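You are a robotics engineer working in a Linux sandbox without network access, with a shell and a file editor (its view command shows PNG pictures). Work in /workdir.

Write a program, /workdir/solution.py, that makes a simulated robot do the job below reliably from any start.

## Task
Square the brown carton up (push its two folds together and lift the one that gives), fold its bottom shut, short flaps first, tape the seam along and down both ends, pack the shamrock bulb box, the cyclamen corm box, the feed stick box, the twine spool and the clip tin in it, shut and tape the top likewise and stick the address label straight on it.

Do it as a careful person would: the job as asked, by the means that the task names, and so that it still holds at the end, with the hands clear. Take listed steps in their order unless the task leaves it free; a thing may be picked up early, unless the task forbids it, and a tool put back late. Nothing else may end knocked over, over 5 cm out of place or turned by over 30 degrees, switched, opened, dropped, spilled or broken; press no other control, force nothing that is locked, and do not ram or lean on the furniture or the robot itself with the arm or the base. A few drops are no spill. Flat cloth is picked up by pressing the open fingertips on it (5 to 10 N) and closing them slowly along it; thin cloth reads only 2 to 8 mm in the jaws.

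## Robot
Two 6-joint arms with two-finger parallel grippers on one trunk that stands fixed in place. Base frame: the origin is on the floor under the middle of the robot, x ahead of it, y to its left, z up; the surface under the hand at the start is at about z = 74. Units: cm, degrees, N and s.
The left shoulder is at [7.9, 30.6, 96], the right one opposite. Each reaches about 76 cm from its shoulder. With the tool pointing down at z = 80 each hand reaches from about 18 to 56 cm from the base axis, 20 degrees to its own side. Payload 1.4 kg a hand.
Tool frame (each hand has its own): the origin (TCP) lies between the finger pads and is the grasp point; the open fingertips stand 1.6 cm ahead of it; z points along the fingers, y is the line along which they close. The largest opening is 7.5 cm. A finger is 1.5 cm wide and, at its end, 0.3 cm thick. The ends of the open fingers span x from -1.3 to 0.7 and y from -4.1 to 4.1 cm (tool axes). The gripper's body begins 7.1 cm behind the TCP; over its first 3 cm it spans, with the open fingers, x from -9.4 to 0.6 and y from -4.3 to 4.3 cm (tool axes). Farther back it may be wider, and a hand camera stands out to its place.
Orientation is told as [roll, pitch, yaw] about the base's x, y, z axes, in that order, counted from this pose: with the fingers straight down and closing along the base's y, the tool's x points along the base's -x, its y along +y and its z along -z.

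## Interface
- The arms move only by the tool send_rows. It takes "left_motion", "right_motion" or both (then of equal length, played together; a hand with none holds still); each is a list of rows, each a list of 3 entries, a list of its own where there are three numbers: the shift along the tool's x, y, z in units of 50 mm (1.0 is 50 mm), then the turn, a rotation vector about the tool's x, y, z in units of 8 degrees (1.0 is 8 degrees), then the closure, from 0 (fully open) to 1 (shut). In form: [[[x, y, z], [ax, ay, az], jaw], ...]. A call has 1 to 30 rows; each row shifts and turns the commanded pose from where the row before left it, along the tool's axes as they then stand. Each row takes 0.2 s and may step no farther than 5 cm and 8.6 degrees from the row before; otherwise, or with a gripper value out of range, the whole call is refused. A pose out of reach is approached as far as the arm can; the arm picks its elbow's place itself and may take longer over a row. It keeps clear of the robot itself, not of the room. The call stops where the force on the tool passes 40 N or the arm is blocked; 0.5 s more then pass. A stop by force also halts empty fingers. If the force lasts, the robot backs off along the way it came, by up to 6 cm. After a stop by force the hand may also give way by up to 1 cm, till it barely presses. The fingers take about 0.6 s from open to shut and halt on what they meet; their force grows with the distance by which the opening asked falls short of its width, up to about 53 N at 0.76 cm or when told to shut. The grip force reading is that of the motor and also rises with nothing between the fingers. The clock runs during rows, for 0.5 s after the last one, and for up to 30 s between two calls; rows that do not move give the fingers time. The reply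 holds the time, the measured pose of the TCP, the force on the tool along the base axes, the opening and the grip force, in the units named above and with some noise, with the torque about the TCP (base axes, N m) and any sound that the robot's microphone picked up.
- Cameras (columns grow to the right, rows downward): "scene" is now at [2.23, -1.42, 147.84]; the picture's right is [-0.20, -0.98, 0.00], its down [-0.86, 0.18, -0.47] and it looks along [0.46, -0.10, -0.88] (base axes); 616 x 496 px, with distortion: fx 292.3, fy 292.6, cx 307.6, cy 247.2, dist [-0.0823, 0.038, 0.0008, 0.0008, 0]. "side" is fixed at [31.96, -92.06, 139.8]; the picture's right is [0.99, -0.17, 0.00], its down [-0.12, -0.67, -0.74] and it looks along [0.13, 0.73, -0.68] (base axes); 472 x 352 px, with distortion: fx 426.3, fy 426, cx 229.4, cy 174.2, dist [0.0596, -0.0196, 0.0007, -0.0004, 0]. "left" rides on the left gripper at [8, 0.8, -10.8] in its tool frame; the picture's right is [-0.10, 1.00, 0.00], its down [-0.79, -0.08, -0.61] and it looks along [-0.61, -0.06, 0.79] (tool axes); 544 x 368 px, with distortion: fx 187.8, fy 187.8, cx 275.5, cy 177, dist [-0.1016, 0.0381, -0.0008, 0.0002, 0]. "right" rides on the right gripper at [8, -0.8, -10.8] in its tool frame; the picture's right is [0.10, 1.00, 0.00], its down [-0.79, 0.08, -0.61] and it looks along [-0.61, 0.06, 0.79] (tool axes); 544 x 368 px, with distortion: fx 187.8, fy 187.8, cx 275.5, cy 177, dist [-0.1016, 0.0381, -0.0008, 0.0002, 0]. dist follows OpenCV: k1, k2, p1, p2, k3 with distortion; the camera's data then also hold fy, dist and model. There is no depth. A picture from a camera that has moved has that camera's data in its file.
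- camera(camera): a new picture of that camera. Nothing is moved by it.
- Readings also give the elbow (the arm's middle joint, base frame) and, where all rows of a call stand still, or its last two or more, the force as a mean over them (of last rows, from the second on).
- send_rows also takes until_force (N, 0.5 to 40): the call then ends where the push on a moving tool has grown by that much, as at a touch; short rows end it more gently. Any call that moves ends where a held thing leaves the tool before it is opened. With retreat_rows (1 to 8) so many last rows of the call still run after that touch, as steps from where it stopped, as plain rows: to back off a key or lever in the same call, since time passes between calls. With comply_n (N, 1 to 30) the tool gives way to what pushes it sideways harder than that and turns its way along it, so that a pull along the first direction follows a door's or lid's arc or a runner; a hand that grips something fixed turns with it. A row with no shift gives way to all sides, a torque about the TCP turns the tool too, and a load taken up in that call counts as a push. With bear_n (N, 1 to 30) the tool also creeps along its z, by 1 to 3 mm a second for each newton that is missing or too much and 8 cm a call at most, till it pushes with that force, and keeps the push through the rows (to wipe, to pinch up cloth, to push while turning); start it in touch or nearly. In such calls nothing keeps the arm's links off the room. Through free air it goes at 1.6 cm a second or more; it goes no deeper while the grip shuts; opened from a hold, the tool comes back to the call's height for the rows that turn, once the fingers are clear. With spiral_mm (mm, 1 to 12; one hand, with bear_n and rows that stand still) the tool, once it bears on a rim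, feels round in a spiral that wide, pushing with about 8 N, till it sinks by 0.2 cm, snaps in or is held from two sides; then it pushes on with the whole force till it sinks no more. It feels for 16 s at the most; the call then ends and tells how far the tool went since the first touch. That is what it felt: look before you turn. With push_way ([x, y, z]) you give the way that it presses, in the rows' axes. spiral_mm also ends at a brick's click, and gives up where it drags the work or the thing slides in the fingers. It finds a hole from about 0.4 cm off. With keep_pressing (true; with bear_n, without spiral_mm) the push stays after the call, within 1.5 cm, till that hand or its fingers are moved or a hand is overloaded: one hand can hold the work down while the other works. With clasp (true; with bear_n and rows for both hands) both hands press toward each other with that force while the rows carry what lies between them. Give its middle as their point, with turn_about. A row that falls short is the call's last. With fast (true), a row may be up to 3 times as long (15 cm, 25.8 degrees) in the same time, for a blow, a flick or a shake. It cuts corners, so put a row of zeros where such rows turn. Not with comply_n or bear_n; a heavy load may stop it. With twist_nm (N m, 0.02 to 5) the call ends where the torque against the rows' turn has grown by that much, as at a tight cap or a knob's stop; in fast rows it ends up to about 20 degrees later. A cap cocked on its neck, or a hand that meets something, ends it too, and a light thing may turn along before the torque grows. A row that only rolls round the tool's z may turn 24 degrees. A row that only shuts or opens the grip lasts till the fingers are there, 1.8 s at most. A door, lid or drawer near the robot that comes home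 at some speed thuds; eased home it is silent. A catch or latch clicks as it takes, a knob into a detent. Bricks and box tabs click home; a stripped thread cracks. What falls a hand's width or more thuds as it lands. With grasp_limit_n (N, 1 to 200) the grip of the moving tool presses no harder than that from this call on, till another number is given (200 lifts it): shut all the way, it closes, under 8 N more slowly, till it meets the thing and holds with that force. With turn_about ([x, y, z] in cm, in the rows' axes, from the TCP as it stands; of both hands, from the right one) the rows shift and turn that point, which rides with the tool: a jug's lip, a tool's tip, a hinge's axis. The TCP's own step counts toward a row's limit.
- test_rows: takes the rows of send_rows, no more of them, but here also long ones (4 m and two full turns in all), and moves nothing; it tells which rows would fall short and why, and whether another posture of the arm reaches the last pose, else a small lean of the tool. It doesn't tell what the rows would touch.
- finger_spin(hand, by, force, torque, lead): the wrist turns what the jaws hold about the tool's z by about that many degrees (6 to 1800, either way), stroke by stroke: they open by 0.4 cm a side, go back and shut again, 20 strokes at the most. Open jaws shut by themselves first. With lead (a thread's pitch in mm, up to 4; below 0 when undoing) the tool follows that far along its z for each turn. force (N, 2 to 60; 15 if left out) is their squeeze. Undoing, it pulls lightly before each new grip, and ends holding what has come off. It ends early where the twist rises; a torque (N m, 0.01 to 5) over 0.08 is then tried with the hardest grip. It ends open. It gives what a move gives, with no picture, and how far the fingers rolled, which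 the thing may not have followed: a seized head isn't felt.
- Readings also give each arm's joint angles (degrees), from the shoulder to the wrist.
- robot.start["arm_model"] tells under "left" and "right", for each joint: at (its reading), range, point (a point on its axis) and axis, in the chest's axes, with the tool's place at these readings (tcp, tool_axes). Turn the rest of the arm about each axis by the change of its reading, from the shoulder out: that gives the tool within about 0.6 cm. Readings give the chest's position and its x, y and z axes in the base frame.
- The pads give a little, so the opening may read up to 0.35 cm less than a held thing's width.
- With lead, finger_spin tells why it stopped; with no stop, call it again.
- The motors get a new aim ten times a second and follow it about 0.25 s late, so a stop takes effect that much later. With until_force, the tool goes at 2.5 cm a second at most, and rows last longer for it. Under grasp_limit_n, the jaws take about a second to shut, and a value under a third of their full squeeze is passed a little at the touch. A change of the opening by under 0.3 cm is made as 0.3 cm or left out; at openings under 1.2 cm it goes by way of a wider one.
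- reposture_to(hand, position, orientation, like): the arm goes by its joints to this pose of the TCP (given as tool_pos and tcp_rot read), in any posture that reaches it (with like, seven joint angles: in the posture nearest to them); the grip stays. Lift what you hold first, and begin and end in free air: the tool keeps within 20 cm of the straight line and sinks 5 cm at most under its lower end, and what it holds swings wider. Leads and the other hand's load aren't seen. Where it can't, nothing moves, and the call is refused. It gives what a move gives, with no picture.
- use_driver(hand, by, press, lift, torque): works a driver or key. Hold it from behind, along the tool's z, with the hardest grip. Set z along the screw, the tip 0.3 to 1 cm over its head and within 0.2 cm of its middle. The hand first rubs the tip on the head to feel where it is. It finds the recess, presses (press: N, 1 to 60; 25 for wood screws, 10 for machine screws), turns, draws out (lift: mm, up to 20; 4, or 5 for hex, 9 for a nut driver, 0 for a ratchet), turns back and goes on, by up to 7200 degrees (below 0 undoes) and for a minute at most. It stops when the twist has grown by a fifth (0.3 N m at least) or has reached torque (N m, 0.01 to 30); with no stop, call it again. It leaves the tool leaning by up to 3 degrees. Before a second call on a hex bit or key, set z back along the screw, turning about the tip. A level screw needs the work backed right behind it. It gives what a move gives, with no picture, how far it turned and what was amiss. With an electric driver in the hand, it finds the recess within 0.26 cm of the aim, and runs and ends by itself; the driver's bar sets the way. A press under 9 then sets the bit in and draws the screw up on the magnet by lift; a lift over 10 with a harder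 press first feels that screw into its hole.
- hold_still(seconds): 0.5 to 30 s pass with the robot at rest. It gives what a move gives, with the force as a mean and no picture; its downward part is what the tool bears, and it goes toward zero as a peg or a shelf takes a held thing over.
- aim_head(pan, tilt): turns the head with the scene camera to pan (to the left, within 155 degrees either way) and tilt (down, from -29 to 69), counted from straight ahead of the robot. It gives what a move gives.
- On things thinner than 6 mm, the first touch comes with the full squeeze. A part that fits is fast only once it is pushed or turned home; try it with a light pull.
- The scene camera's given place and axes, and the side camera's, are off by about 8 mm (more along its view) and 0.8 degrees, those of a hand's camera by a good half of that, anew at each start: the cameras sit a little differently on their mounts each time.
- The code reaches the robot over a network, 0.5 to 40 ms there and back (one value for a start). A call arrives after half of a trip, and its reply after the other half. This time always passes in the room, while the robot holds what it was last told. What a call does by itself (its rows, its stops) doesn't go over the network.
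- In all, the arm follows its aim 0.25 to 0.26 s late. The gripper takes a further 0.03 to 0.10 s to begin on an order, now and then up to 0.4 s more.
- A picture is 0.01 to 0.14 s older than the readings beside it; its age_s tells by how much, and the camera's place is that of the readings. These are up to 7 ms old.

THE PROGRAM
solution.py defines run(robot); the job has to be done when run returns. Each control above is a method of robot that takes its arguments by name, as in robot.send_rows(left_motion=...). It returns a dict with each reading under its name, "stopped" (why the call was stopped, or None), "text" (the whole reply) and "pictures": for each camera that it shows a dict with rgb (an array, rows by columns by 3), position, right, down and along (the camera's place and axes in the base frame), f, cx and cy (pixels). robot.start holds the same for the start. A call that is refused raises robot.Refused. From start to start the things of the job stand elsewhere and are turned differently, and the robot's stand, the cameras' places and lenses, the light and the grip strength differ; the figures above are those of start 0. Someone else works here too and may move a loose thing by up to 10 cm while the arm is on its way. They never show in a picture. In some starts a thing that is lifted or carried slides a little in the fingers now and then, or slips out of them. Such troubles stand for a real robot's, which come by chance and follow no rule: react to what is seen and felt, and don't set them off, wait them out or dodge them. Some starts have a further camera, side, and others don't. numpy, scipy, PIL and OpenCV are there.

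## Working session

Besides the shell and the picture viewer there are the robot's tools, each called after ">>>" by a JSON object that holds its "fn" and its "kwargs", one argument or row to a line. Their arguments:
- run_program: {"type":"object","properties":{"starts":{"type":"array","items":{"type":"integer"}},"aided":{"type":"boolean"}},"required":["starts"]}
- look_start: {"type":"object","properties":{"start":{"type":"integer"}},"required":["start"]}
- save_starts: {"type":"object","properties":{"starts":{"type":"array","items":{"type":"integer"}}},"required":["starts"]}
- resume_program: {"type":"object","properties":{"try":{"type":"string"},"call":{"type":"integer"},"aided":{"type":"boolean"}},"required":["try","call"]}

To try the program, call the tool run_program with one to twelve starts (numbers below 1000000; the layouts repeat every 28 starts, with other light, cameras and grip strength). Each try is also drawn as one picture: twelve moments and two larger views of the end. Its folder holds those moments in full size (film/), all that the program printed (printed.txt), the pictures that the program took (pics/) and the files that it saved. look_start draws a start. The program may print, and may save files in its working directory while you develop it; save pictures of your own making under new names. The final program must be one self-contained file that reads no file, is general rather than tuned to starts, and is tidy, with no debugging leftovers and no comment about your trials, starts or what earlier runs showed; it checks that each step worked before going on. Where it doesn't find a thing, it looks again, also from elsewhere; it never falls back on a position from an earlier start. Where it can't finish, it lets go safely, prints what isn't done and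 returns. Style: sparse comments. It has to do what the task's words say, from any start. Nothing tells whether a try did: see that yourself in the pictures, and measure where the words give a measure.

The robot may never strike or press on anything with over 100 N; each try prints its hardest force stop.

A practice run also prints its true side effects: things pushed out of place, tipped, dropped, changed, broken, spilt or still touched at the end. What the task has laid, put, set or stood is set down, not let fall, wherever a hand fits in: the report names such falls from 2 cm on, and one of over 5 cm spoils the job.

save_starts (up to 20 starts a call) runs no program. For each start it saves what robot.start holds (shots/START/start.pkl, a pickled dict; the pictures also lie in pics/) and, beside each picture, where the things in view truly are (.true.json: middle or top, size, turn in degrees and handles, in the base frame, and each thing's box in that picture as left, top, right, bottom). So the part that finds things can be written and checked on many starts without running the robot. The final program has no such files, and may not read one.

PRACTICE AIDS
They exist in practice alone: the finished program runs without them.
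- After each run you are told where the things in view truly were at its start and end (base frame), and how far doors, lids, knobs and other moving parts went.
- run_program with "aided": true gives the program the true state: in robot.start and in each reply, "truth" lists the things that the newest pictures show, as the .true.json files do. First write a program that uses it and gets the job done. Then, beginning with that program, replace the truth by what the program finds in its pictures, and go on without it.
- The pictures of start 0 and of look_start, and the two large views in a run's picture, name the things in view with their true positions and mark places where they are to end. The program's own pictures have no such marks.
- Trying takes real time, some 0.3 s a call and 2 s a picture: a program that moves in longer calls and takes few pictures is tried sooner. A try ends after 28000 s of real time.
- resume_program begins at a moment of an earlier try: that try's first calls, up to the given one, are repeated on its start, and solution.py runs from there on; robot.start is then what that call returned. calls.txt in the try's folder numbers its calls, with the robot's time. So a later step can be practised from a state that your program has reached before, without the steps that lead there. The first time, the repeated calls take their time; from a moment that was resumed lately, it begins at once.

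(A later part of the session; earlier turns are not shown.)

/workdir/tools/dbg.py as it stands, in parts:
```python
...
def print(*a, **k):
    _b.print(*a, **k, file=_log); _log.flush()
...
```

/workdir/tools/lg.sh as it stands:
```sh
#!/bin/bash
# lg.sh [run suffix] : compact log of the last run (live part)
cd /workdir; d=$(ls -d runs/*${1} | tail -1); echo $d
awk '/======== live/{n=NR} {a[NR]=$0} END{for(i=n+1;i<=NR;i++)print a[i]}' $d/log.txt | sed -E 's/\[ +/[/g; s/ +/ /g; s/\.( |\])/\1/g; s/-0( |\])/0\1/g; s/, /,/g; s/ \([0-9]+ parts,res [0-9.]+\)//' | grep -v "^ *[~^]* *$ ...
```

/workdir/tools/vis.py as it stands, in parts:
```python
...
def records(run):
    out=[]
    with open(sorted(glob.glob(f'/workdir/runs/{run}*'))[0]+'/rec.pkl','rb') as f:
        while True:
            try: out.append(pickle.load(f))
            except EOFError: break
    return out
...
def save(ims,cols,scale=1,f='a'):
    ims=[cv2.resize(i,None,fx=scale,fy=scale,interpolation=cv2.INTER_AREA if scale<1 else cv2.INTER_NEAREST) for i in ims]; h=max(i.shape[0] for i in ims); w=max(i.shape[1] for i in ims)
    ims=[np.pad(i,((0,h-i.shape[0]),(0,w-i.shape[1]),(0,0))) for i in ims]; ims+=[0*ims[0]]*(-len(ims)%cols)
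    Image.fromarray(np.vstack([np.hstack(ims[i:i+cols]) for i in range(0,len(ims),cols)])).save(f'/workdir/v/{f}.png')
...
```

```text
truly, at the start (base frame, cm): brown carton middle [46.9, -20.2, 74.2], turned -79.0 degrees; shamrock bulb box middle [37.0, -0.4, 76.0], turned 172.0 degrees; brown carton inside top [42.5, -21.1, 82.8], turned -79.0 degrees; cyclamen corm box middle [43.5, 8.4, 76.0], turned -118.0 degrees; feed stick box middle [47.8, 24.8, 75.2], turned 171.0 degrees; twine spool middle [36.7, 19.1, 75.9], turned 98.0 degrees; clip tin middle [59.3, 20.2, 75.5], turned -136.0 degrees; address label middle [53.1, 8.0, 81.5], turned -84.0 degrees; brown carton left bottom flap middle [37.4, -18.5, 74.9], turned to 0.0 degrees (shut 90.0, open 0.0); brown carton front bottom flap middle [37.7, -22.0, 74.2], turned to 0.0 degrees (shut 90.0, open 0.0); brown carton left wall middle [46.2, -16.8, 74.9], turned to 2.0 degrees (shut 90.0, open 0.0); spider plantlet middle [49.9, 63.3, 79.8], turned 90.0 degrees; brown carton back bottom flap middle [41.0, -38.7, 75.2], turned to 0.0 degrees (shut 90.0, open 0.0); brown carton left top flap middle [55.1, -15.1, 74.9], turned to 0.0 degrees (shut 90.0, open 0.0); brown carton front top flap middle [56.1, -18.4, 74.2], turned to 0.0 degrees (shut 90.0, open 0.0); brown carton right bottom flap middle [42.0, -42.1, 74.5], turned to -0.0 degrees (shut 90.0, open 0.0)
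truly, at the end (base frame, cm): brown carton middle [40.0, -16.7, 74.2], turned -86.0 degrees; shamrock bulb box middle [63.1, 30.7, 76.0], turned 176.0 degrees; brown carton inside top [35.5, -17.0, 82.8], turned -86.0 degrees; cyclamen corm box middle [38.3, 14.4, 78.0], turned -78.0 degrees; feed stick box middle [47.8, 24.8, 75.2], turned 171.0 degrees; twine spool middle [36.6, 19.3, 75.9], turned 95.0 degrees; clip tin middle [59.3, 20.2, 75.5], turned -136.0 degrees; address label middle [53.1, 8.0, 81.5], turned -84.0 degrees; label feeder middle [55.7, 8.3, 77.7], turned -84.0 degrees; brown carton right bottom flap middle [32.4, -37.8, 74.5], turned to -0.0 degrees (shut 90.0, open 0.0); brown carton back bottom flap middle [31.8, -34.3, 75.2], turned to 0.0 degrees (shut 90.0, open 0.0); brown carton left wall middle [39.7, -13.2, 74.9], turned to 2.0 degrees (shut 90.0, open 0.0); brown carton left top flap middle [48.7, -12.6, 74.9], turned to 0.0 degrees (shut 90.0, open 0.0); brown carton left bottom flap middle [30.7, -13.8, 74.9], turned to 0.0 degrees (shut 90.0, open 0.0); brown carton back wall middle [41.1, -33.7, 75.2], turned to 178.0 degrees (shut 90.0, open 0.0); brown carton front top flap middle [49.3, -16.1, 74.2], turned to 0.0 degrees (shut 90.0, open 0.0)
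truly, parts that move: brown carton left bottom flap turns from 90 (shut) to 0 (open) degrees: 0 at the start, 0 to 0 on the way, 0 at the end; brown carton front bottom flap turns from 90 (shut) to 0 (open) degrees: 0 at the start, 0 to 0 on the way, 0 at the end; brown carton left wall turns from 90 (shut) to 0 (open) degrees: 2 at the start, 2 to 2 on the way, 2 at the end; brown carton back bottom flap turns from 90 (shut) to 0 (open) degrees: 0 at the start, 0 to 0 on the way, 0 at the end; brown carton left top flap turns from 90 (shut) to 0 (open) degrees: 0 at the start, 0 to 0 on the way, 0 at the end; brown carton front top flap turns from 90 (shut) to 0 (open) degrees: 0 at the start, 0 to 0 on the way, 0 at the end; brown carton right bottom flap turns from 90 (shut) to 0 (open) degrees: -0 at the start, -0 to -0 on the way, -0 at the end; brown carton back wall turns from 90 (shut) to 0 (open) degrees: 178 at the start, 178 to 178 on the way, 178 at the end

start 13: the program ran to its end; ended at 1123 s after 454 calls; force stops 0; side effects: parcel back top is still touched; parcel front top is still touched; sp gun is still touched; picture: runs/103_start13/film.png
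truly, at the start (base frame, cm): shamrock bulb box middle [43.9, -8.2, 76.0], turned -149.0 degrees; brown carton inside top [50.2, -27.6, 82.8], turned -100.0 degrees; cyclamen corm box middle [67.8, 10.3, 76.0], turned -106.0 degrees; feed stick box middle [56.5, 16.1, 75.2], turned -157.0 degrees; twine spool middle [38.8, 0.6, 75.9], turned 63.0 degrees; clip tin middle [47.2, 6.9, 75.5], turned 53.0 degrees; address label middle [59.0, -6.0, 81.5], turned -90.0 degrees; spider plantlet middle [49.9, 53.3, 79.8], turned 90.0 degrees; brown carton left bottom flap middle [46.4, -23.4, 74.9], turned to 0.0 degrees (shut 90.0, open 0.0); brown carton front bottom flap middle [45.4, -26.8, 74.2], turned to 0.0 degrees (shut 90.0, open 0.0); spider plantlet middle [56.9, 53.3, 79.8], turned 90.0 degrees; blue vial middle [51.5, 64.0, 78.1], turned 90.0 degrees; brown carton left wall middle [55.2, -24.9, 74.9], turned to 2.0 degrees (shut 90.0, open 0.0); brown carton back bottom flap middle [42.4, -43.5, 75.2], turned to 0.0 degrees (shut 90.0, open 0.0); cuttings block middle [60.5, 53.5, 76.1], turned -90.0 degrees; purple cutting middle [64.0, 53.8, 79.8], turned 90.0 degrees
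truly, at the end (base frame, cm): shamrock bulb box middle [42.7, -26.1, 76.7], turned -36.0 degrees; brown carton inside top [40.5, -18.8, 74.8], turned -44.0 degrees; cyclamen corm box middle [37.1, -12.5, 76.7], turned -47.0 degrees; feed stick box middle [46.9, -21.2, 75.9], turned 141.0 degrees; twine spool middle [33.8, -16.8, 77.1], turned -51.0 degrees; clip tin middle [37.8, -20.5, 75.8], turned 124.0 degrees; address label middle [59.0, -6.0, 81.5], turned -90.0 degrees; brown carton left top flap middle [34.8, -13.4, 84.0], turned to 89.3 degrees (shut 90.0, open 0.0); brown carton left wall middle [31.7, -10.4, 79.2], turned to 90.1 degrees (shut 90.0, open 0.0); red tape gun middle [47.4, -68.8, 77.3], turned -113.0 degrees; brown carton front top flap middle [43.7, -15.5, 85.8], turned to 69.9 degrees (shut 90.0, open 0.0); brown carton back top flap middle [37.4, -22.0, 84.9], turned to 81.8 degrees (shut 90.0, open 0.0); brown carton left bottom flap middle [34.8, -13.4, 74.5], turned to 89.7 degrees (shut 90.0, open 0.0); brown carton back wall middle [34.5, -25.1, 79.2], turned to 89.9 degrees (shut 90.0, open 0.0); brown carton front bottom flap middle [43.5, -15.6, 74.2], turned to 90.0 degrees (shut 90.0, open 0.0); brown carton back bottom flap middle [37.5, -21.9, 74.2], turned to 90.0 degrees (shut 90.0, open 0.0)
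truly, parts that move: brown carton left bottom flap turns from 90 (shut) to 0 (open) degrees: 0 at the start, 0 to 129.7 on the way, 89.7 at the end; brown carton front bottom flap turns from 90 (shut) to 0 (open) degrees: 0 at the start, -0.2 to 90.3 on the way, 90 at the end; brown carton left wall turns from 90 (shut) to 0 (open) degrees: 2 at the start, 2 to 114.3 on the way, 90.1 at the end; brown carton back bottom flap turns from 90 (shut) to 0 (open) degrees: 0 at the start, 0 to 90.3 on the way, 90 at the end; brown carton right bottom flap turns from 90 (shut) to 0 (open) degrees: -0 at the start, -0 to 132.5 on the way, 89.7 at the end; brown carton back wall turns from 90 (shut) to 0 (open) degrees: 178 at the start, 45 to 178 on the way, 89.9 at the end; brown carton right wall turns from 90 (shut) to 0 (open) degrees: 2 at the start, 2 to 135 on the way, 90.1 at the end; brown carton back top flap turns from 90 (shut) to 0 (open) degrees: 0 at the start, -1.7 to 90.3 on the way, 81.8 at the end

start 15: the program ran to its end; ended at 1279 s after 510 calls; force stops 0; side effects: none; picture: runs/103_start15/film.png
truly, at the start (base frame, cm): brown carton middle [52.3, -14.2, 74.2], turned -112.0 degrees; shamrock bulb box middle [37.4, 8.5, 76.0], turned 97.0 degrees; brown carton inside top [48.2, -12.6, 82.8], turned -112.0 degrees; cyclamen corm box middle [58.7, 29.8, 76.0], turned -146.0 degrees; feed stick box middle [40.0, 29.7, 75.2], turned -144.0 degrees; twine spool middle [67.3, 21.8, 75.9], turned 0.0 degrees; clip tin middle [46.2, 15.7, 75.5], turned 58.0 degrees; address label middle [58.3, 9.4, 81.5], turned -90.0 degrees; brown carton front bottom flap middle [43.6, -10.7, 74.2], turned to 0.0 degrees (shut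 90.0, open 0.0); brown carton left bottom flap middle [45.3, -7.6, 74.9], turned to 0.0 degrees (shut 90.0, open 0.0); brown carton back bottom flap middle [37.2, -26.5, 75.2], turned to 0.0 degrees (shut 90.0, open 0.0); brown carton right bottom flap middle [36.3, -29.9, 74.5], turned to -0.0 degrees (shut 90.0, open 0.0); brown carton left wall middle [53.6, -11.0, 74.9], turned to 2.0 degrees (shut 90.0, open 0.0); brown carton back wall middle [45.9, -30.0, 75.2], turned to 178.0 degrees (shut 90.0, open 0.0); spider plantlet middle [49.8, 68.3, 79.8], turned 90.0 degrees; spider plantlet middle [56.8, 68.3, 79.8], turned 90.0 degrees
truly, at the end (base frame, cm): brown carton middle [49.4, -12.8, 79.2], turned -51.0 degrees; shamrock bulb box middle [43.7, -25.3, 76.7], turned 132.0 degrees; brown carton inside top [42.7, -18.3, 74.8], turned -51.0 degrees; cyclamen corm box middle [41.3, -11.7, 76.7], turned -44.0 degrees; feed stick box middle [49.7, -19.6, 75.9], turned 132.0 degrees; twine spool middle [40.2, -20.0, 76.2], turned 11.0 degrees; clip tin middle [35.6, -13.4, 77.3], turned 116.0 degrees; address label middle [39.1, -20.1, 84.5], turned -140.0 degrees; brown carton back wall middle [36.0, -23.8, 79.2], turned to 90.2 degrees (shut 90.0, open 0.0); brown carton back top flap middle [39.3, -21.1, 84.3], turned to 90.2 degrees (shut 90.0, open 0.0); red tape gun middle [52.3, -53.8, 76.9], turned 17.0 degrees; brown carton right top flap middle [47.7, -24.4, 83.9], turned to 90.0 degrees (shut 90.0, open 0.0); brown carton right wall middle [50.4, -27.8, 79.2], turned to 89.8 degrees (shut 90.0, open 0.0); brown carton back bottom flap middle [39.3, -21.1, 74.2], turned to 90.0 degrees (shut 90.0, open 0.0); spider plantlet middle [56.8, 68.3,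 79.8], turned 90.0 degrees
truly, parts that move: brown carton front bottom flap turns from 90 (shut) to 0 (open) degrees: 0 at the start, 0 to 90.3 on the way, 90 at the end; brown carton left bottom flap turns from 90 (shut) to 0 (open) degrees: 0 at the start, 0 to 130.2 on the way, 89.7 at the end; brown carton back bottom flap turns from 90 (shut) to 0 (open) degrees: 0 at the start, 0 to 90.3 on the way, 90 at the end; brown carton right bottom flap turns from 90 (shut) to 0 (open) degrees: -0 at the start, -0 to 131.6 on the way, 89.7 at the end; brown carton left wall turns from 90 (shut) to 0 (open) degrees: 2 at the start, 2 to 135 on the way, 89.8 at the end; brown carton back wall turns from 90 (shut) to 0 (open) degrees: 178 at the start, 45 to 178 on the way, 90.2 at the end; brown carton left top flap turns from 90 (shut) to 0 (open) degrees: 0 at the start, 0 to 117.3 on the way, 90 at the end; brown carton back top flap turns from 90 (shut) to 0 (open) degrees: 0 at the start, -1.7 to 90.3 on the way, 90.2 at the end

start 17: the program ran to its end; ended at 162 s after 69 calls; force stops 0; side effects: none; picture: runs/103_start17/film.png
truly, at the start (base frame, cm): brown carton middle [37.0, -25.3, 74.2], turned -65.0 degrees; shamrock bulb box middle [33.4, 3.9, 76.0], turned 38.0 degrees; brown carton inside top [33.0, -27.1, 82.8], turned -65.0 degrees; cyclamen corm box middle [47.6, 2.2, 76.0], turned -96.0 degrees; feed stick box middle [38.8, 18.5, 75.2], turned -75.0 degrees; twine spool middle [54.7, 11.4, 75.9], turned -32.0 degrees; clip tin middle [52.7, 21.3, 75.5], turned -60.0 degrees; address label middle [55.5, -0.6, 81.5], turned -92.0 degrees; brown carton left wall middle [35.6, -22.1, 74.9], turned to 2.0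 degrees (shut 90.0, open 0.0); brown carton left bottom flap middle [27.4, -25.8, 74.9], turned to 0.0 degrees (shut 90.0, open 0.0); brown carton left top flap middle [43.7, -18.3, 74.9], turned to 0.0 degrees (shut 90.0, open 0.0); brown carton front bottom flap middle [28.5, -29.2, 74.2], turned to 0.0 degrees (shut 90.0, open 0.0); brown carton front top flap middle [45.6, -21.3, 74.2], turned to 0.0 degrees (shut 90.0, open 0.0); spider plantlet middle [44.9, 58.3, 79.8], turned 90.0 degrees; brown carton back wall middle [44.1, -40.7, 75.2], turned to 178.0 degrees (shut 90.0, open 0.0); brown carton back bottom flap middle [35.6, -44.6, 75.2], turned to 0.0 degrees (shut 90.0, open 0.0)
truly, at the end (base frame, cm): brown carton middle [34.8, -25.4, 74.2], turned -73.0 degrees; shamrock bulb box middle [33.4, 3.9, 76.0], turned 38.0 degrees; brown carton inside top [30.5, -26.7, 82.8], turned -73.0 degrees; cyclamen corm box middle [47.6, 2.2, 76.0], turned -96.0 degrees; feed stick box middle [38.8, 18.5, 75.2], turned -75.0 degrees; twine spool middle [54.7, 11.4, 75.9], turned -32.0 degrees; clip tin middle [52.7, 21.3, 75.5], turned -60.0 degrees; address label middle [55.5, -0.6, 81.5], turned -92.0 degrees; brown carton left wall middle [33.8, -22.0, 74.9], turned to 2.0 degrees (shut 90.0, open 0.0); brown carton left bottom flap middle [25.2, -24.7, 74.9], turned to 0.0 degrees (shut 90.0, open 0.0); brown carton right bottom flap middle [32.2, -47.6, 74.5], turned to -0.0 degrees (shut 90.0, open 0.0); brown carton back wall middle [39.8, -41.6, 75.2], turned to 178.0 degrees (shut 90.0, open 0.0); brown carton front bottom flap middle [25.8, -28.1, 74.2], turned to 0.0 degrees (shut 90.0, open 0.0); brown carton left top flap middle [42.4, -19.4,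 74.9], turned to 0.0 degrees (shut 90.0, open 0.0); brown carton back bottom flap middle [30.8, -44.4, 75.2], turned to 0.0 degrees (shut 90.0, open 0.0); brown carton front top flap middle [43.8, -22.6, 74.2], turned to 0.0 degrees (shut 90.0, open 0.0)
truly, parts that move: brown carton left wall turns from 90 (shut) to 0 (open) degrees: 2 at the start, 2 to 2 on the way, 2 at the end; brown carton left bottom flap turns from 90 (shut) to 0 (open) degrees: 0 at the start, 0 to 0 on the way, 0 at the end; brown carton left top flap turns from 90 (shut) to 0 (open) degrees: 0 at the start, 0 to 0 on the way, 0 at the end; brown carton front bottom flap turns from 90 (shut) to 0 (open) degrees: 0 at the start, 0 to 0 on the way, 0 at the end; brown carton front top flap turns from 90 (shut) to 0 (open) degrees: 0 at the start, 0 to 0 on the way, 0 at the end; brown carton back wall turns from 90 (shut) to 0 (open) degrees: 178 at the start, 178 to 178 on the way, 178 at the end; brown carton back bottom flap turns from 90 (shut) to 0 (open) degrees: 0 at the start, 0 to 0 on the way, 0 at the end; brown carton back top flap turns from 90 (shut) to 0 (open) degrees: 0 at the start, 0 to 0 on the way, 0 at the end

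start 20: the program ran to its end; ended at 268 s after 117 calls; force stops 0; side effects: none; picture: runs/103_start20/film.png
truly, at the start (base frame, cm): brown carton middle [43.8, -32.2, 74.2], turned -67.0 degrees; shamrock bulb box middle [29.1, -13.1, 76.0], turned 96.0 degrees; brown carton inside top [39.7, -33.9, 82.8], turned -67.0 degrees; cyclamen corm box middle [38.2, -8.5, 76.0], turned 27.0 degrees; feed stick box middle [48.0, 12.9, 75.2], turned 5.0 degrees; twine spool middle [40.4, 5.5, 75.9], turned -137.0 degrees; clip tin middle [69.2, 1.3, 75.5], turned 109.0 degrees; address label middle [54.7, -6.9, 81.5], turned -94.0 degrees; brown carton left bottom flap middle [34.1, -32.5, 74.9], turned to 0.0 degrees (shut 90.0, open 0.0); brown carton left wall middle [42.4, -29.0, 74.9], turned to 2.0 degrees (shut 90.0, open 0.0); brown carton front bottom flap middle [35.1, -35.9, 74.2], turned to 0.0 degrees (shut 90.0, open 0.0); spider plantlet middle [44.9, 53.3, 79.8], turned 90.0 degrees; brown carton left top flap middle [50.7, -25.5, 74.9], turned to 0.0 degrees (shut 90.0, open 0.0); brown carton front top flap middle [52.4, -28.5, 74.2], turned to 0.0 degrees (shut 90.0, open 0.0); spider plantlet middle [51.9, 53.3, 79.8], turned 90.0 degrees; brown carton back bottom flap middle [41.8, -51.5, 75.2], turned to 0.0 degrees (shut 90.0, open 0.0)
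truly, at the end (base frame, cm): brown carton middle [39.1, -32.0, 74.2], turned -77.0 degrees; shamrock bulb box middle [28.8, -1.6, 76.0], turned 80.0 degrees; brown carton inside top [34.7, -33.0, 82.8], turned -77.0 degrees; cyclamen corm box middle [38.2, -6.4, 76.0], turned 0.0 degrees; feed stick box middle [48.0, 12.9, 75.2], turned 5.0 degrees; twine spool middle [40.4, 5.5, 75.9], turned -137.0 degrees; clip tin middle [69.2, 1.3, 75.5], turned 109.0 degrees; address label middle [54.7, -6.9, 81.5], turned -94.0 degrees; brown carton back wall middle [42.8, -48.5, 75.2], turned to 178.0 degrees (shut 90.0, open 0.0); brown carton back bottom flap middle [33.7, -50.6, 75.2], turned to 0.0 degrees (shut 90.0, open 0.0); brown carton front bottom flap middle [29.9, -34.0, 74.2], turned to 0.0 degrees (shut 90.0, open 0.0); brown carton back top flap middle [52.0, -46.5, 75.2], turned to 0.0 degrees (shut 90.0, open 0.0); brown carton left wall middle [38.3, -28.5, 74.9], turned to 2.0 degrees (shut 90.0, open 0.0); brown carton left bottom flap middle [29.5, -30.5, 74.9], turned to 0.0 degrees (shut 90.0, open 0.0); brown carton front top flap middle [48.2, -29.9, 74.2], turned to 0.0 degrees (shut 90.0, open 0.0); brown carton left top flap middle [47.1, -26.6, 74.9], turned to 0.0 degrees (shut 90.0, open 0.0)
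truly, parts that move: brown carton left bottom flap turns from 90 (shut) to 0 (open) degrees: 0 at the start, 0 to 0 on the way, 0 at the end; brown carton left wall turns from 90 (shut) to 0 (open) degrees: 2 at the start, 2 to 2 on the way, 2 at the end; brown carton front bottom flap turns from 90 (shut) to 0 (open) degrees: 0 at the start, 0 to 0 on the way, 0 at the end; brown carton left top flap turns from 90 (shut) to 0 (open) degrees: 0 at the start, 0 to 0 on the way, 0 at the end; brown carton front top flap turns from 90 (shut) to 0 (open) degrees: 0 at the start, 0 to 0 on the way, 0 at the end; brown carton back bottom flap turns from 90 (shut) to 0 (open) degrees: 0 at the start, 0 to 0 on the way, 0 at the end; brown carton back wall turns from 90 (shut) to 0 (open) degrees: 178 at the start, 178 to 178 on the way, 178 at the end; brown carton back top flap turns from 90 (shut) to 0 (open) degrees: 0 at the start, 0 to 0 on the way, 0 at the end

start 22: the program ran to its end; ended at 1127 s after 459 calls; force stops 0; side effects: parcel front top is still touched; picture: runs/103_start22/film.png
truly, at the start (base frame, cm): shamrock bulb box middle [32.6, 2.1, 76.0], turned -173.0 degrees; brown carton inside top [40.0, -21.5, 82.8], turned -90.0 degrees; cyclamen corm box middle [43.8, -2.7, 76.0], turned 130.0 degrees; feed stick box middle [31.0, 14.8, 75.2], turned 34.0 degrees; twine spool middle [43.9, 17.0, 75.9], turned 64.0 degrees; clip tin middle [60.2, 10.9, 75.5], turned 3.0 degrees; address label middle [54.0, -1.0, 81.5], turned -90.0 degrees; brown carton left bottom flap middle [35.5, -18.0, 74.9], turned to 0.0 degrees (shut 90.0, open 0.0); brown carton front bottom flap middle [35.1, -21.5, 74.2], turned to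 0.0 degrees (shut 90.0, open 0.0); brown carton left wall middle [44.5, -18.0, 74.9], turned to 2.0 degrees (shut 90.0, open 0.0); brown carton back bottom flap middle [35.1, -38.5, 75.2], turned to 0.0 degrees (shut 90.0, open 0.0); spider plantlet middle [44.9, 58.3, 79.8], turned 90.0 degrees; brown carton back wall middle [44.5, -38.5, 75.2], turned to 178.0 degrees (shut 90.0, open 0.0); brown carton right bottom flap middle [35.5, -42.0, 74.5], turned to -0.0 degrees (shut 90.0, open 0.0); spider plantlet middle [51.9, 58.3, 79.8], turned 90.0 degrees; brown carton left top flap middle [53.5, -18.0, 74.9], turned to 0.0 degrees (shut 90.0, open 0.0)
truly, at the end (base frame, cm): brown carton middle [49.2, -20.1, 79.2], turned -51.0 degrees; shamrock bulb box middle [47.7, -29.1, 76.7], turned 130.0 degrees; brown carton inside top [42.5, -25.6, 74.8], turned -51.0 degrees; cyclamen corm box middle [39.7, -18.9, 76.7], turned -54.0 degrees; feed stick box middle [43.5, -33.3, 75.9], turned -51.0 degrees; twine spool middle [34.9, -22.2, 77.1], turned 119.0 degrees; clip tin middle [40.3, -27.5, 77.0], turned 42.0 degrees; address label middle [54.0, -1.0, 81.5], turned -90.0 degrees; brown carton front top flap middle [46.1, -22.6, 85.8], turned to 69.6 degrees (shut 90.0, open 0.0); brown carton left top flap middle [37.5, -19.5, 84.0], turned to 88.6 degrees (shut 90.0, open 0.0); brown carton right top flap middle [47.5, -31.7, 84.0], turned to 88.6 degrees (shut 90.0, open 0.0); brown carton left wall middle [34.8, -16.2, 79.2], turned to 90.0 degrees (shut 90.0, open 0.0); brown carton back top flap middle [37.4, -29.7, 88.1], turned to 29.6 degrees (shut 90.0, open 0.0); brown carton right wall middle [50.2, -35.0, 79.2], turned to 90.0 degrees (shut 90.0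, open 0.0); brown carton left bottom flap middle [37.5, -19.5, 74.5], turned to 89.7 degrees (shut 90.0, open 0.0); brown carton right bottom flap middle [47.5, -31.7, 74.5], turned to 89.7 degrees (shut 90.0, open 0.0)
truly, parts that move: brown carton left bottom flap turns from 90 (shut) to 0 (open) degrees: 0 at the start, 0 to 130.1 on the way, 89.7 at the end; brown carton front bottom flap turns from 90 (shut) to 0 (open) degrees: 0 at the start, -0.7 to 90.3 on the way, 90 at the end; brown carton left wall turns from 90 (shut) to 0 (open) degrees: 2 at the start, 2 to 135 on the way, 90 at the end; brown carton back bottom flap turns from 90 (shut) to 0 (open) degrees: 0 at the start, -1.2 to 90.3 on the way, 90 at the end; brown carton back wall turns from 90 (shut) to 0 (open) degrees: 178 at the start, 45 to 178 on the way, 89 at the end; brown carton right bottom flap turns from 90 (shut) to 0 (open) degrees: -0 at the start, -0 to 130.2 on the way, 89.7 at the end; brown carton left top flap turns from 90 (shut) to 0 (open) degrees: 0 at the start, 0 to 125.2 on the way, 88.6 at the end; brown carton right wall turns from 90 (shut) to 0 (open) degrees: 2 at the start, 2 to 135 on the way, 90 at the end
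```

```bash
cd /workdir; for s in 2 3 6 7 8 9 11 13 15 17 20 22; do echo "== $s: $(grep -c . runs/103_start$s/log.txt) $(grep STEP runs/103_start$s/log.txt | tail -1 | cut -c1-60) | $(tail -3 runs/103_start$s/log.txt | grep . | tail -1 | cut -c1-120) | $(grep 'File "solution' runs/103_start$s/log.txt | sed -E 's/.* in //' | tail -5 | tr '\n' '/')"; done
```

```text
== 2: 307 === STEP 6 packing at call 279 clock 641 cpu 24 | <run_path>.Failed: the twine spool was not found | run/pack/pick/look_again/seek/
== 3: 386 === STEP 6 packing at call 354 clock 787 cpu 36 | <run_path>.Failed: a move was cut short: stopped in row 12 (right hand): the force on the tool passed its limit at 46 N  | run/run/pack/stow/must/
== 6: 468 === STEP 8 taping the top at call 406 clock 978 cpu 44 | <run_path>.Failed: a move was cut short: out of reach | run/tape_seam/hold_shut/leave_flap/must/
== 7: 330 === STEP 5 turning the carton over at call 225 clock 546 cpu | <run_path>.Failed: a move was cut short: stopped in row 3 (left hand): the force on the tool passed its limit at 40 N (t | run/turn_over/stand/carry/must/
== 8: 540 === STEP 6 packing at call 362 clock 834 cpu 46 | <run_path>.Failed: not packed: feed stick box | run/run/pack/
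== 9: 257 === STEP 4 taping the bottom at call 205 clock 477 cpu 25 | <run_path>.Failed: the right arm was stopped on its way: stopped in row 7 (right hand): the held thing left the tool; th | run/tape_seam/tape/go/travel/
== 11: 86 === STEP 1 squaring the carton at call 47 clock 104 cpu 5 | <run_path>.Failed: the left arm was stopped on its way: stopped in row 9 (left hand): the held thing left the tool; the  | clear/shift_one/relay/go/travel/
== 13: 474 === STEP 8 taping the top at call 419 clock 1044 cpu 46 | <run_path>.Failed: a move was cut short: stopped in row 5 (right hand): the arm was blocked; the commanded pose is now t | run/tape_seam/_w/take_gun/must/
== 15: 521 === STEP 10 sticking the label on at call 483 clock 1194 cpu | === DONE at call 510 clock 1278 | 
== 17: 71 === STEP 1 squaring the carton at call 46 clock 104 cpu 5 | <run_path>.Failed: a move was cut short: out of reach | run/run/open_up/square/must/
== 20: 119 === STEP 1 squaring the carton at call 46 clock 102 cpu 5 | <run_path>.Failed: the carton does not open | run/run/open_up/
== 22: 486 === STEP 8 taping the top at call 422 clock 1064 cpu 51 | <run_path>.Failed: a move was cut short: out of reach | run/tape_seam/hold_shut/leave_flap/must/
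```

```bash
cd /workdir; for s in 17 11; do W=210 tools/lg.sh 103_start$s | sed -n '/STEP 1/,/Traceback/p' | cut -c1-210 | sed -E 's/ (moved|turned)\[[^]]*\]//g; s/ flaps \[\[0,0,0,0\],\[0,0,0,0\]\]//'; done
```

```text
=== STEP 1 squaring the carton at call 46 clock 104 cpu 5
#47 110s go<rest | l p[25.9 46.2 102 ] e[-0.1 0.2 0 ] a0 F[3 2 2] o7.51
#48 116s go<slide | r p[40.4 -34.1 82.1] e[0.1 0 0.2] a0 F[0 0 2] o7.51
#49 SEE slide<open_up carton [39.9 -33 74.5] way -65.5 shear 2 fits 0.56/0.01
 carton [40.6 -33 74.8] shear 2
#50 122s slide<open_up | r p[38.2 -34.8 77.1] e[0.5 0.1 0.2] a1 F[-3 0 1] o7.51
#51 123s slide<open_up | r p[37.5 -34.5 82.5] e[-0.1 0.3 -0.4] a1 F[1 0 -2] o7.51
#52 SEE slide<open_up carton [39.2 -33.1 74.5] way -66.6 shear 2 fits 0.58/0.01
 carton [39.9 -33.2 74.8] shear 2
#53 125s go<slide | r p[39.6 -35 81.8] e[-0.2 -0.1 -0.1] a1 F[-2 1 0] o7.51
#54 SEE slide<open_up carton [39.2 -33.1 74.5] way -66.5 shear 2 fits 0.53/0.00
 carton [39.9 -33.2 74.8] shear 2
#55 132s slide<open_up | r p[37.9 -35.5 77.1] e[0.5 0 0.2] a1 F[0 0 2] o7.51
#56 133s slide<open_up | r p[37.3 -35.5 82.6] e[-0.1 0 -0.3] a0 F[-1 0 -2] o7.51
#57 SEE slide<open_up carton [38.2 -33.3 74.5] way -68.8 shear 2 fits 0.54/0.01
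 carton [38.9 -33.4 74.8] shear 2
#58 135s go<slide | r p[38.7 -35 81.9] e[0 0 0] a1 F[0 0 0] o7.51
#59 SEE slide<open_up carton [38.2 -33.3 74.5] way -68.8 shear 2 fits 0.54/0.00
 carton [38.9 -33.4 74.8] shear 2
#61 142s slide<open_up | r p[35.7 -35.8 77.1] e[0.8 -0.1 0.2] a2 F[1 1 2] o7.51
#62 143s slide<open_up | r p[34.8 -35.6 82.4] e[-0.1 0.1 -0.4] a0 F[2 0 -2] o7.51
#63 SEE slide<open_up carton [36.6 -33.5 74.5] way -73.3 shear 2 fits 0.49/0.00
 carton [37.3 -33.6 74.8] shear 2
#65 154s go<square | l p[27.2 -12.1 81.9] e[0.1 0 0.5] a1 F[1 -3 0] o0.0
#66 160s go<square | r p[39.6 -57.1 81.9] e[-0.1 0 0.1] a0 F[-2 4 1] o0.0
#67 SEE square<open_up carton [36.3 -32.8 74.5] way -72.9 shear 2 fits 0.60/0.02
 carton [37.3 -33.6 74.8] shear 2
 >> #68 left hand out of reach,approached as far as the arm can: row 2 (row 2: the arm would meet the robot's body; short by 1.2 cm and 0.0 degrees)
 >> #69 left hand out of reach,approached as far as the arm can: row 1 (row 1: the arm would meet the robot's body; short by 3.0 cm and 0.0 degrees)
#69 162s play<square | l p[27.1 -12.1 80.5] e[0 0 4.1] a0 F[1 0 1] o0.0
#69 162s square<open_up | l p[27.1 -12.1 80.5] e[0 0 4.1] a0 F[1 0 1] o0.0
Traceback (most recent call last):
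=== STEP 1 squaring the carton at call 47 clock 104 cpu 5
#48 114s go<rest | r p[24 -52.3 103 ] e[0 -0.3 0 ] a0 F[1 -2 1] o7.5
#50 124s go<pick | l p[36.4 -0.6 84.4] e[0 0.1 0.3] a0 F[0 2 1] o7.0
#51 SEE shamrock bulb box by left: [42.8 -3.1 76 ] y-22 TRUE [42.7,-1.7,76.0] y173.0 t0
#52 128s go<pick | l p[42.3 -2.9 84.5] e[0 0 0.4] a1 F[3 -5 0] o7.0
#53 SEE shamrock bulb box by left: [46.2 -3.6 76 ] y-22 TRUE [45.3,-2.3,76.0] y173.0 t0
#54 131s go<pick | l p[44.9 -3.3 83.8] e[-0.4 -0.1 -0.3] a1 F[4 -5 -1] o7.0
#55 SEE shamrock bulb box by left: [46.3 -2.8 76 ] y-7 TRUE [45.3,-2.3,76.0] y173.0 t0
#56 134s go<pick | l p[44.7 -2.8 83.8] e[0 0.2 -0.3] a1 F[0 0 -1] o7.5
#57 SEE shamrock bulb box by left: [46.1 -3 76 ] y-6 TRUE [45.3,-2.3,76.0] y173.0 t0
#58 136s pick<relay | l p[44.6 -3 77.5] e[0 0.1 0.4] a0 F[0 -1 1] o7.5
#59 138s pick<relay | l p[44.6 -2.9 77.4] e[0 0.2 0.3] a0 F[0 0 0] o4.81
#60 140s pick<relay | l p[44.4 -2.6 81.5] e[-0.2 0.4 -0.6] a1 F[0 1 -1] o4.81
#61 145s go<relay | l p[62.4 30.4 82.1] e[-0.3 -0.1 0 ] a0 F[1 0 -2] o4.81
#62 147s relay<shift_one | l p[62.6 30.4 77.1] e[-0.1 -0.1 0.3] a0 F[0 0 0] o4.81
#63 148s release<relay | l p[62.6 30.5 77.1] e[-0.1 0 0.3] a0 F[0 0 0] o6.01
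#64 150s relay<shift_one | l p[62.6 30.5 83.7] e[-0.2 0 -0.4] a0 F[0 1 -1] o6.01
#65 156s go<rest | l p[26.2 46.2 102.1] e[0.2 0.2 0.1] a0 F[-1 -3 -2] o6.01
#66 161s go<slide | r p[49.3 -31 82 ] e[-0.2 -0.1 0.2] a0 F[-3 -1 0] o7.5
#67 SEE slide<open_up carton [49.6 -29.6 74.5] way -78.9 shear 2 fits 0.63/0.01
 carton [48.5 -28.6 74.7] shear 2
#69 170s slide<open_up | r p[40.5 -27.2 76.9] e[1 -0.1 0.1] a2 F[2 -1 1] o7.5
#70 171s slide<open_up | r p[39.5 -27.2 82.6] e[0 -0.1 -0.3] a0 F[0 -1 0] o7.5
#71 SEE slide<open_up carton [41.5 -26.2 74.5] way -86.1 shear 2 fits 0.40/0.02
 carton [40.5 -25.2 74.7] shear 2
#72 178s go<rest | r p[24.1 -52 102.8] e[0.1 0 -0.2] a0 F[2 -1 1] o7.5
#73 184s go<drag | l p[44.1 8.4 83.7] e[-0.2 0.2 0.2] a0 F[-4 2 0] o0.01
#74 191s drag<shift_one | l p[39.2 8.5 83.2] e[-0.1 0.3 -0.3] a0 F[0 -1 0] o0.01
#75 197s go<rest | l p[26.1 46.2 102 ] e[0.1 0.2 0 ] a1 F[-1 -2 -1] o0.01
#76 SEE cyclamen corm box by scene: [39.8 7.9 76 ] y61 TRUE [39.1,8.4,76.0] y-118.0 t0
#78 205s go<pick | l p[39.5 8.2 84.2] e[-0.3 0.3 0.1] a0 F[-2 3 0] o6.97
#79 SEE cyclamen corm box by left: [40 7.9 76 ] y61 TRUE [39.1,8.4,76.0] y-118.0 t0
#80 207s pick<relay | l p[39.9 7.8 77.5] e[-0.1 -0.1 0.4] a1 F[-1 0 1] o6.97
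#81 209s pick<relay | l p[39.9 8 77.3] e[0 0.1 0.2] a0 F[0 -1 0] o4.74
#82 210s pick<relay | l p[39.7 8.2 81.7] e[-0.3 0.3 -0.4] a1 F[-1 0 -3] o4.74
 >> #83 stopped in row 9 (left hand): the held thing left the tool; the commanded pose is now the measured one stopped in row 9 (left hand): the held thing left the tool; the commanded pose is now the measured 
#83 213s go<relay | l p[38.8 19.8 82.9] e[2 -10.6 0.8] a66 F[-2 0 0] o2.79
Traceback (most recent call last):
```

```bash
cd /workdir; f(){ W=190 tools/lg.sh 103_start$1 | sed '/Traceback/,$d' | sed -E 's/ (moved|turned)\[[^]]*\]//g; s/; the commanded pose.*//' | tail -$2; }; echo 2; f 2 19; echo 3; f 3 14; echo 9; f 9 10; echo 13; f 13 8
```

```text
2
#277 640s carry<bring | l p[41 -3.4 81.9] e[0.7 -0.1 1 ] a3 F[-1 4 3] o5.19 | r p[45.1 -31.1 80.7] e[0.3 -0.2 -0.1] a1 F[0 0 0] o0.0
#278 641s carry<bring | l p[40.1 -0.3 81.8] e[0.4 -0.4 0.7] a2 F[0 -2 0] o5.19 | r p[46.2 -34.2 81.7] e[0.7 0.2 0.8] a2 F[0 2 3] o0.0
#279 SEE carry<bring carton [43.5 -16.8 79.3] way -81.8 shear 90 fits 0.67/0.00
 carton [43.1 -16.8 79.2] shear 92 flaps [[90,90,90,90],[0,0,0,0]]
=== STEP 6 packing at call 279 clock 641 cpu 24
 >> #280 heard: thud
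#281 654s go<rest | l p[26.3 46 102 ] e[0.3 0 0 ] a1 F[1 0 0] o5.19
#283 665s go<pick | r p[39 12.9 83.7] e[0.2 -0.1 -0.2] a0 F[4 3 1] o6.99
#284 SEE twine spool by right: NOT FOUND TRUE [16.9,20.6,1.9] y-176.0 t0
#285 SEE twine spool by scene: NOT FOUND TRUE [16.9,20.6,1.9] y-176.0 t0
#286 667s go<rest | l p[20.2 53.9 102.2] e[0.2 -0.1 0.2] a0 F[0 -3 0] o5.19
#288 679s go<rest | r p[17.4 -58.3 100.9] e[0.4 -0.3 -0.1] a1 F[2 -4 2] o6.99
#289 SEE twine spool by scene: NOT FOUND TRUE [16.9,20.6,1.9] y-176.0 t0
#291 687s go<seek | l p[36.4 14.5 104.9] e[0.1 0 -0.1] a1 F[2 0 1] o5.19
#292 SEE twine spool by left: NOT FOUND TRUE [16.9,20.6,1.9] y-176.0 t0
#293 689s go<seek | l p[40.1 28.7 105.1] e[0.2 -0.1 0.1] a0 F[1 -1 0] o5.19
#294 SEE twine spool by left: NOT FOUND TRUE [16.9,20.6,1.9] y-176.0 t0
#295 693s go<seek | l p[27.1 3.2 105.3] e[0.2 0 0.3] a0 F[0 2 -2] o5.19
#296 SEE twine spool by left: NOT FOUND TRUE [16.9,20.6,1.9] y-176.0 t0
3
 >> #353 the right forearm leant on something,up to 5 N
#353 787s carry<bring | l p[40.9 -0.6 82.9] e[1 -0.8 2.1] a4 F[1 -3 6] o5.17 | r p[45.4 -34.3 81.1] e[0.2 0.1 0.1] a1 F[-2 2 1] o0.0
#354 SEE carry<bring carton [43.2 -17.4 79.3] way -83.3 shear 90 fits 0.74/0.00
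 carton [43.5 -16.9 87.6] shear 91 flaps [[90,90,90,90],[0,1,1,4]]
=== STEP 6 packing at call 354 clock 787 cpu 36
#356 798s go<rest | l p[26.1 46 101.9] e[0.1 0 -0.1] a1 F[0 0 0] o5.23
#358 810s go<pick | r p[40 7.8 84.1] e[0.2 -0.1 0 ] a0 F[-3 -4 0] o7.01
#359 SEE cyclamen corm box by right: [40.4 6.5 76 ] y19 TRUE [40.3,6.4,76.0] y-161.0 t0
#360 812s pick<pack | r p[39.5 6.3 77.2] e[0.1 0.1 0.1] a0 F[0 0 0] o7.01
#361 814s pick<pack | r p[39.5 6.2 77 ] e[0.1 0 -0.1] a0 F[0 0 0] o4.74
#362 816s pick<pack | r p[39.3 5.8 81 ] e[-0.1 -0.4 -1.1] a1 F[-1 -2 -2] o4.74
#363 820s go<stow | r p[43.1 -22.3 99.2] e[0 0.1 -0.1] a0 F[3 2 1] o4.74
 >> #364 stopped in row 12 (right hand): the force on the tool passed its limit at 46 N (the readings are from after the stop)
#364 823s stow<pack | r p[42.8 -22.8 94.9] e[2.4 0.5 12.6] a8 F[-1 0 0] o4.82
9
#235 551s bear_down<hold_shut | l p[37.3 -9.4 94.2] e[0.3 0.2 -0.3] a2 F[-3 5 15] o7.45
#236 SEE hold_shut<tape_seam carton [42.6 -17.5 87.7] way -47.7 shear 90 fits 0.49/0.04
 carton [43 -18 87.6] shear 89 flaps [[90,90,88,90],[0,0,-2,0]]
#237 555s go<take_gun | r p[47.5 -59.4 86.6] e[0.1 0 0 ] a0 F[7 -3 1] o5.59
#238 SEE gun by right: [46.8 -67 -106.3] TRUE [47.3,-67.3,76.9] y-106.0 t0
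#239 557s take_gun<tape_seam | r p[47.3 -60.4 77.5] e[0.4 0.1 0.9] a1 F[-2 2 0] o5.59
#240 558s take_gun<tape_seam | r p[47.2 -60.4 77.4] e[0.2 0 0.8] a0 F[0 0 0] o2.19
#241 560s take_gun<tape_seam | r p[46.9 -60.4 81.5] e[-0.1 0 -0.1] a1 F[-1 0 -7] o2.19
 >> #243 stopped in row 7 (right hand): the held thing left the tool
#243 563s go<tape | r p[52.7 -59.3 92 ] e[-6.6 -23.8 -15.4] a74 F[0 0 -1] o0.0
13
#449 SEE hold_shut<tape_seam carton [39.6 -18.7 79.3] way -42.9 shear 90 fits 0.43/0.00
 carton [40.3 -18.5 79.2] shear 90 flaps [[90,90,90,90],[88,90,90,90]]
#450 1118s go<take_gun | r p[51.6 -64.4 85.8] e[1.3 -0.5 -0.7] a4 F[-7 4 -3] o5.67
#451 SEE gun by right: [49.7 -71.3 -113.7] TRUE [48.1,-69.9,76.9] y-114.0 t0
#452 1120s take_gun<tape_seam | r p[50.8 -64.6 76.4] e[0.1 0.2 -0.2] a0 F[2 -2 1] o5.67
#453 1120s take_gun<tape_seam | r p[50.5 -64.6 76.4] e[-0.2 0.1 -0.2] a1 F[5 -2 0] o2.18
 >> #454 stopped in row 5 (right hand): the arm was blocked
#454 1123s take_gun<tape_seam | r p[49.2 -63 77 ] e[-1.5 1.8 -4.6] a6 F[5 -3 -2] o2.18
```

```bash
cd /workdir; cat > tools/trace.py <<'E'
exec(open('/workdir/tools/vis.py').read())
# trace.py run name first last : a thing's true place whenever it changed
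rs=records(sys.argv[1]); last=None
for i in range(int(sys.argv[3]),min(len(rs),int(sys.argv[4]))):
    t=[t for t in rs[i][2].get('truth',[]) if sys.argv[2] in t['name']]
    if t:
        t=t[0]; v=(t.get('centre'),t.get('yaw'),t.get('tilt'),t.get('now'))
        if v!=last: print(i,*[x for x in v if x is not None],end='; ')
        last=v
print()
E
python3 tools/trace.py 103_start2 spool 0 300; f(){ W=170 tools/lg.sh 103_start$1 | sed '/Traceback/,$d' | sed -E 's/ (moved|turned)\[[^]]*\]//g; s/; the commanded pose.*//' ; }; f 3 | sed -n '/STEP 5/,/STEP 6/p' | grep "SEE\|^ carton\|>>" | cut -c1-110; f 7 | sed -n '/STEP 5/,$p' | grep "SEE\|^ carton\|>>" | cut -c1-110
```

```text
0 [55.4, -5.6, 75.9] -93.0 0; 58 [55.5, -5.7, 75.9] -94.0 0; 59 [55.2, -5.8, 79.8] -94.0 1; 60 [38.3, 13.5, 80.5] -154.0 2; 61 [38.2, 13.4, 76.0] -153.0 2; 62 [38.2, 13.4, 75.9] -153.0 0; 275 [37.1, 13.9, 75.9] -166.0 0; 277 [37.0, 14.0, 75.9] -166.0 0; 278 [36.0, 16.9, 75.9] -172.0 0; 280 [16.9, 20.6, 1.9] -176.0 0; 
#260 SEE carry<bring carton [42.1 -19.6 87.7] way -46.5 shear 90 fits 0.78/0.00
 carton [42.4 -19.4 87.6] shear 91 flaps [[90,90,90,90],[0,0,0,1]]
#269 SEE carry<bring carton [51.5 -19 87.7] way -92.3 shear 90 fits 0.83/0.00
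 carton [51.9 -18.7 87.6] shear 91 flaps [[90,90,90,90],[0,0,0,1]]
#272 SEE carry<stand carton [51.6 -19 87.7] way -92.5 shear 90 fits 0.82/0.00
 carton [51.9 -18.7 87.6] shear 91 flaps [[90,90,90,90],[0,0,0,1]]
#281 SEE carry<stand carton [50.7 -19 82.9] way -93.4 shear 90 fits 0.74/0.02 0.55/0.05
 carton [51.2 -18.7 82.9] shear 91 flaps [[90,90,90,90],[0,0,0,1]]
#284 SEE carry<stand carton [50.7 -19 82.9] way -93.2 shear 90 fits 0.74/0.02
 carton [51.2 -18.7 82.9] shear 91 flaps [[90,90,90,90],[0,0,0,1]]
#293 SEE carry<stand carton [41.2 -17.6 82.9] way -95.4 shear 90 fits 0.71/0.00 0.78/0.00
 carton [45.2 -17.6 79.2] shear 91 flaps [[90,90,90,90],[0,0,0,1]]
#296 SEE carry<bring carton [41.3 -17.6 82.9] way -95.8 shear 90 fits 0.80/0.00
 carton [45.2 -17.6 79.2] shear 91 flaps [[90,90,90,90],[0,0,1,1]]
#305 SEE carry<bring carton [51.3 -19.3 82.9] way -90.0 shear 90 fits 0.81/0.03
 carton [55.3 -19 79.2] shear 91 flaps [[90,90,90,90],[0,2,1,2]]
#308 SEE carry<stand carton [51.3 -19.3 82.9] way -90.3 shear 90 fits 0.80/0.03
 carton [55.3 -19 79.2] shear 91 flaps [[90,90,90,90],[0,2,1,2]]
#317 SEE carry<stand carton [42.5 -17.2 82.9] way -107.0 shear 90 fits 0.75/0.00 0.86/0.00
 carton [50.8 -19.3 82.9] shear 91 flaps [[90,90,90,90],[1,2,1,2]]
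#320 SEE carry<bring carton [42.5 -17.2 82.9] way -107.3 shear 90 fits 0.83/0.00
 carton [50.8 -19.3 82.9] shear 91 flaps [[90,90,90,90],[1,2,1,2]]
#329 SEE carry<bring carton [51.5 -18.9 82.9] way -91.2 shear 90 fits 0.84/0.02
 carton [59.9 -18.9 82.9] shear 91 flaps [[90,90,90,90],[1,1,0,1]]
#333 SEE carry<stand carton [51.4 -18.9 82.9] way -91.5 shear 90 fits 0.84/0.03
 carton [59.9 -18.9 82.9] shear 91 flaps [[90,90,90,90],[1,1,0,1]]
#342 SEE carry<stand carton [44.7 -17.5 79.3] way -93.6 shear 90 fits 0.91/0.00 0.90/0.00
 carton [45.1 -17.3 87.6] shear 91 flaps [[90,90,90,90],[1,1,0,4]]
#345 SEE carry<bring carton [44.7 -17.5 79.3] way -93.6 shear 90 fits 0.92/0.00
 carton [45.1 -17.3 87.6] shear 91 flaps [[90,90,90,90],[1,1,1,4]]
 >> #353 the right forearm leant on something,up to 5 N
#354 SEE carry<bring carton [43.2 -17.4 79.3] way -83.3 shear 90 fits 0.74/0.00
 carton [43.5 -16.9 87.6] shear 91 flaps [[90,90,90,90],[0,1,1,4]]
#229 SEE carry<bring carton [43.9 -18 87.7] way -46.4 shear 90 fits 0.81/0.00
 carton [43.8 -17.9 87.6] shear 90 flaps [[90,90,90,90],[0,0,0,0]]
#238 SEE carry<bring carton [51.8 -17.9 87.7] way -92.6 shear 90 fits 0.75/0.00
 carton [51.8 -17.9 87.6] shear 90 flaps [[90,90,90,90],[0,0,0,0]]
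#241 SEE carry<stand carton [51.9 -17.9 87.7] way -92.7 shear 90 fits 0.74/0.00
 carton [51.8 -17.9 87.6] shear 90 flaps [[90,90,90,90],[0,0,0,0]]
#250 SEE carry<stand carton [51.3 -17.8 82.9] way -93.5 shear 90 fits 0.82/0.02 0.62/0.05
 carton [51.5 -17.9 82.9] shear 90 flaps [[90,90,90,90],[0,0,0,0]]
#254 SEE carry<stand carton [51.3 -17.8 82.9] way -93.4 shear 90 fits 0.82/0.02
 carton [51.4 -17.9 82.9] shear 90 flaps [[90,90,90,90],[0,0,0,0]]
#263 SEE carry<stand carton [41 -17.2 82.9] way -94.0 shear 90 fits 0.82/0.00 0.86/0.00
 carton [44.7 -17.2 79.3] shear 90 flaps [[90,90,90,90],[0,0,0,0]]
#266 SEE carry<bring carton [41 -17.1 82.9] way -94.6 shear 90 fits 0.86/0.00
 carton [44.6 -17.2 79.3] shear 90 flaps [[90,90,90,90],[0,0,0,0]]
#275 SEE carry<bring carton [50 -18.5 82.9] way -83.3 shear 90 fits 0.73/0.03
 carton [53.7 -17.9 79.3] shear 90 flaps [[90,90,90,90],[0,1,0,2]]
#278 SEE carry<stand carton [50 -18.5 82.9] way -83.3 shear 90 fits 0.75/0.02
 carton [53.7 -17.9 79.3] shear 90 flaps [[90,90,90,90],[0,1,0,2]]
#287 SEE carry<stand carton [39.8 -16.9 82.9] way -93.7 shear 90 fits 0.78/0.00 0.79/0.00
 carton [48.3 -17.5 82.9] shear 90 flaps [[90,90,90,90],[0,2,1,1]]
#290 SEE carry<bring carton [39.8 -16.9 82.9] way -93.8 shear 90 fits 0.75/0.00
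 carton [46.1 -17.3 84.8] shear 90 flaps [[90,90,90,90],[1,2,1,1]]
#299 SEE carry<bring carton [51.9 -18 82.9] way -92.8 shear 90 fits 0.74/0.03
 carton [60.1 -18.3 82.9] shear 90 flaps [[90,90,90,90],[1,1,0,1]]
#302 SEE carry<stand carton [51.9 -17.9 82.9] way -92.9 shear 90 fits 0.78/0.03
 carton [60.1 -18.3 82.9] shear 90 flaps [[90,90,90,90],[1,1,0,1]]
 >> #310 stopped in row 3 (left hand): the force on the tool passed its limit at 40 N (the readings are from a
```

```bash
cd /workdir; python3 - <<'E'
from PIL import Image
import glob
ims=[Image.open(sorted(glob.glob(f'/workdir/runs/103_start{s}/film/*'))[-1]).convert('RGB') for s in (13,6)]
print([i.size for i in ims])
W=sum(i.size[0] for i in ims); im=Image.new('RGB',(W,ims[0].size[1])); x=0
for i in ims: im.paste(i,(x,0)); x+=i.size[0]
im.thumbnail((1300,1300)); im.save('/workdir/v/a.png')
E
```

```text
[(640, 400), (640, 400)]
```

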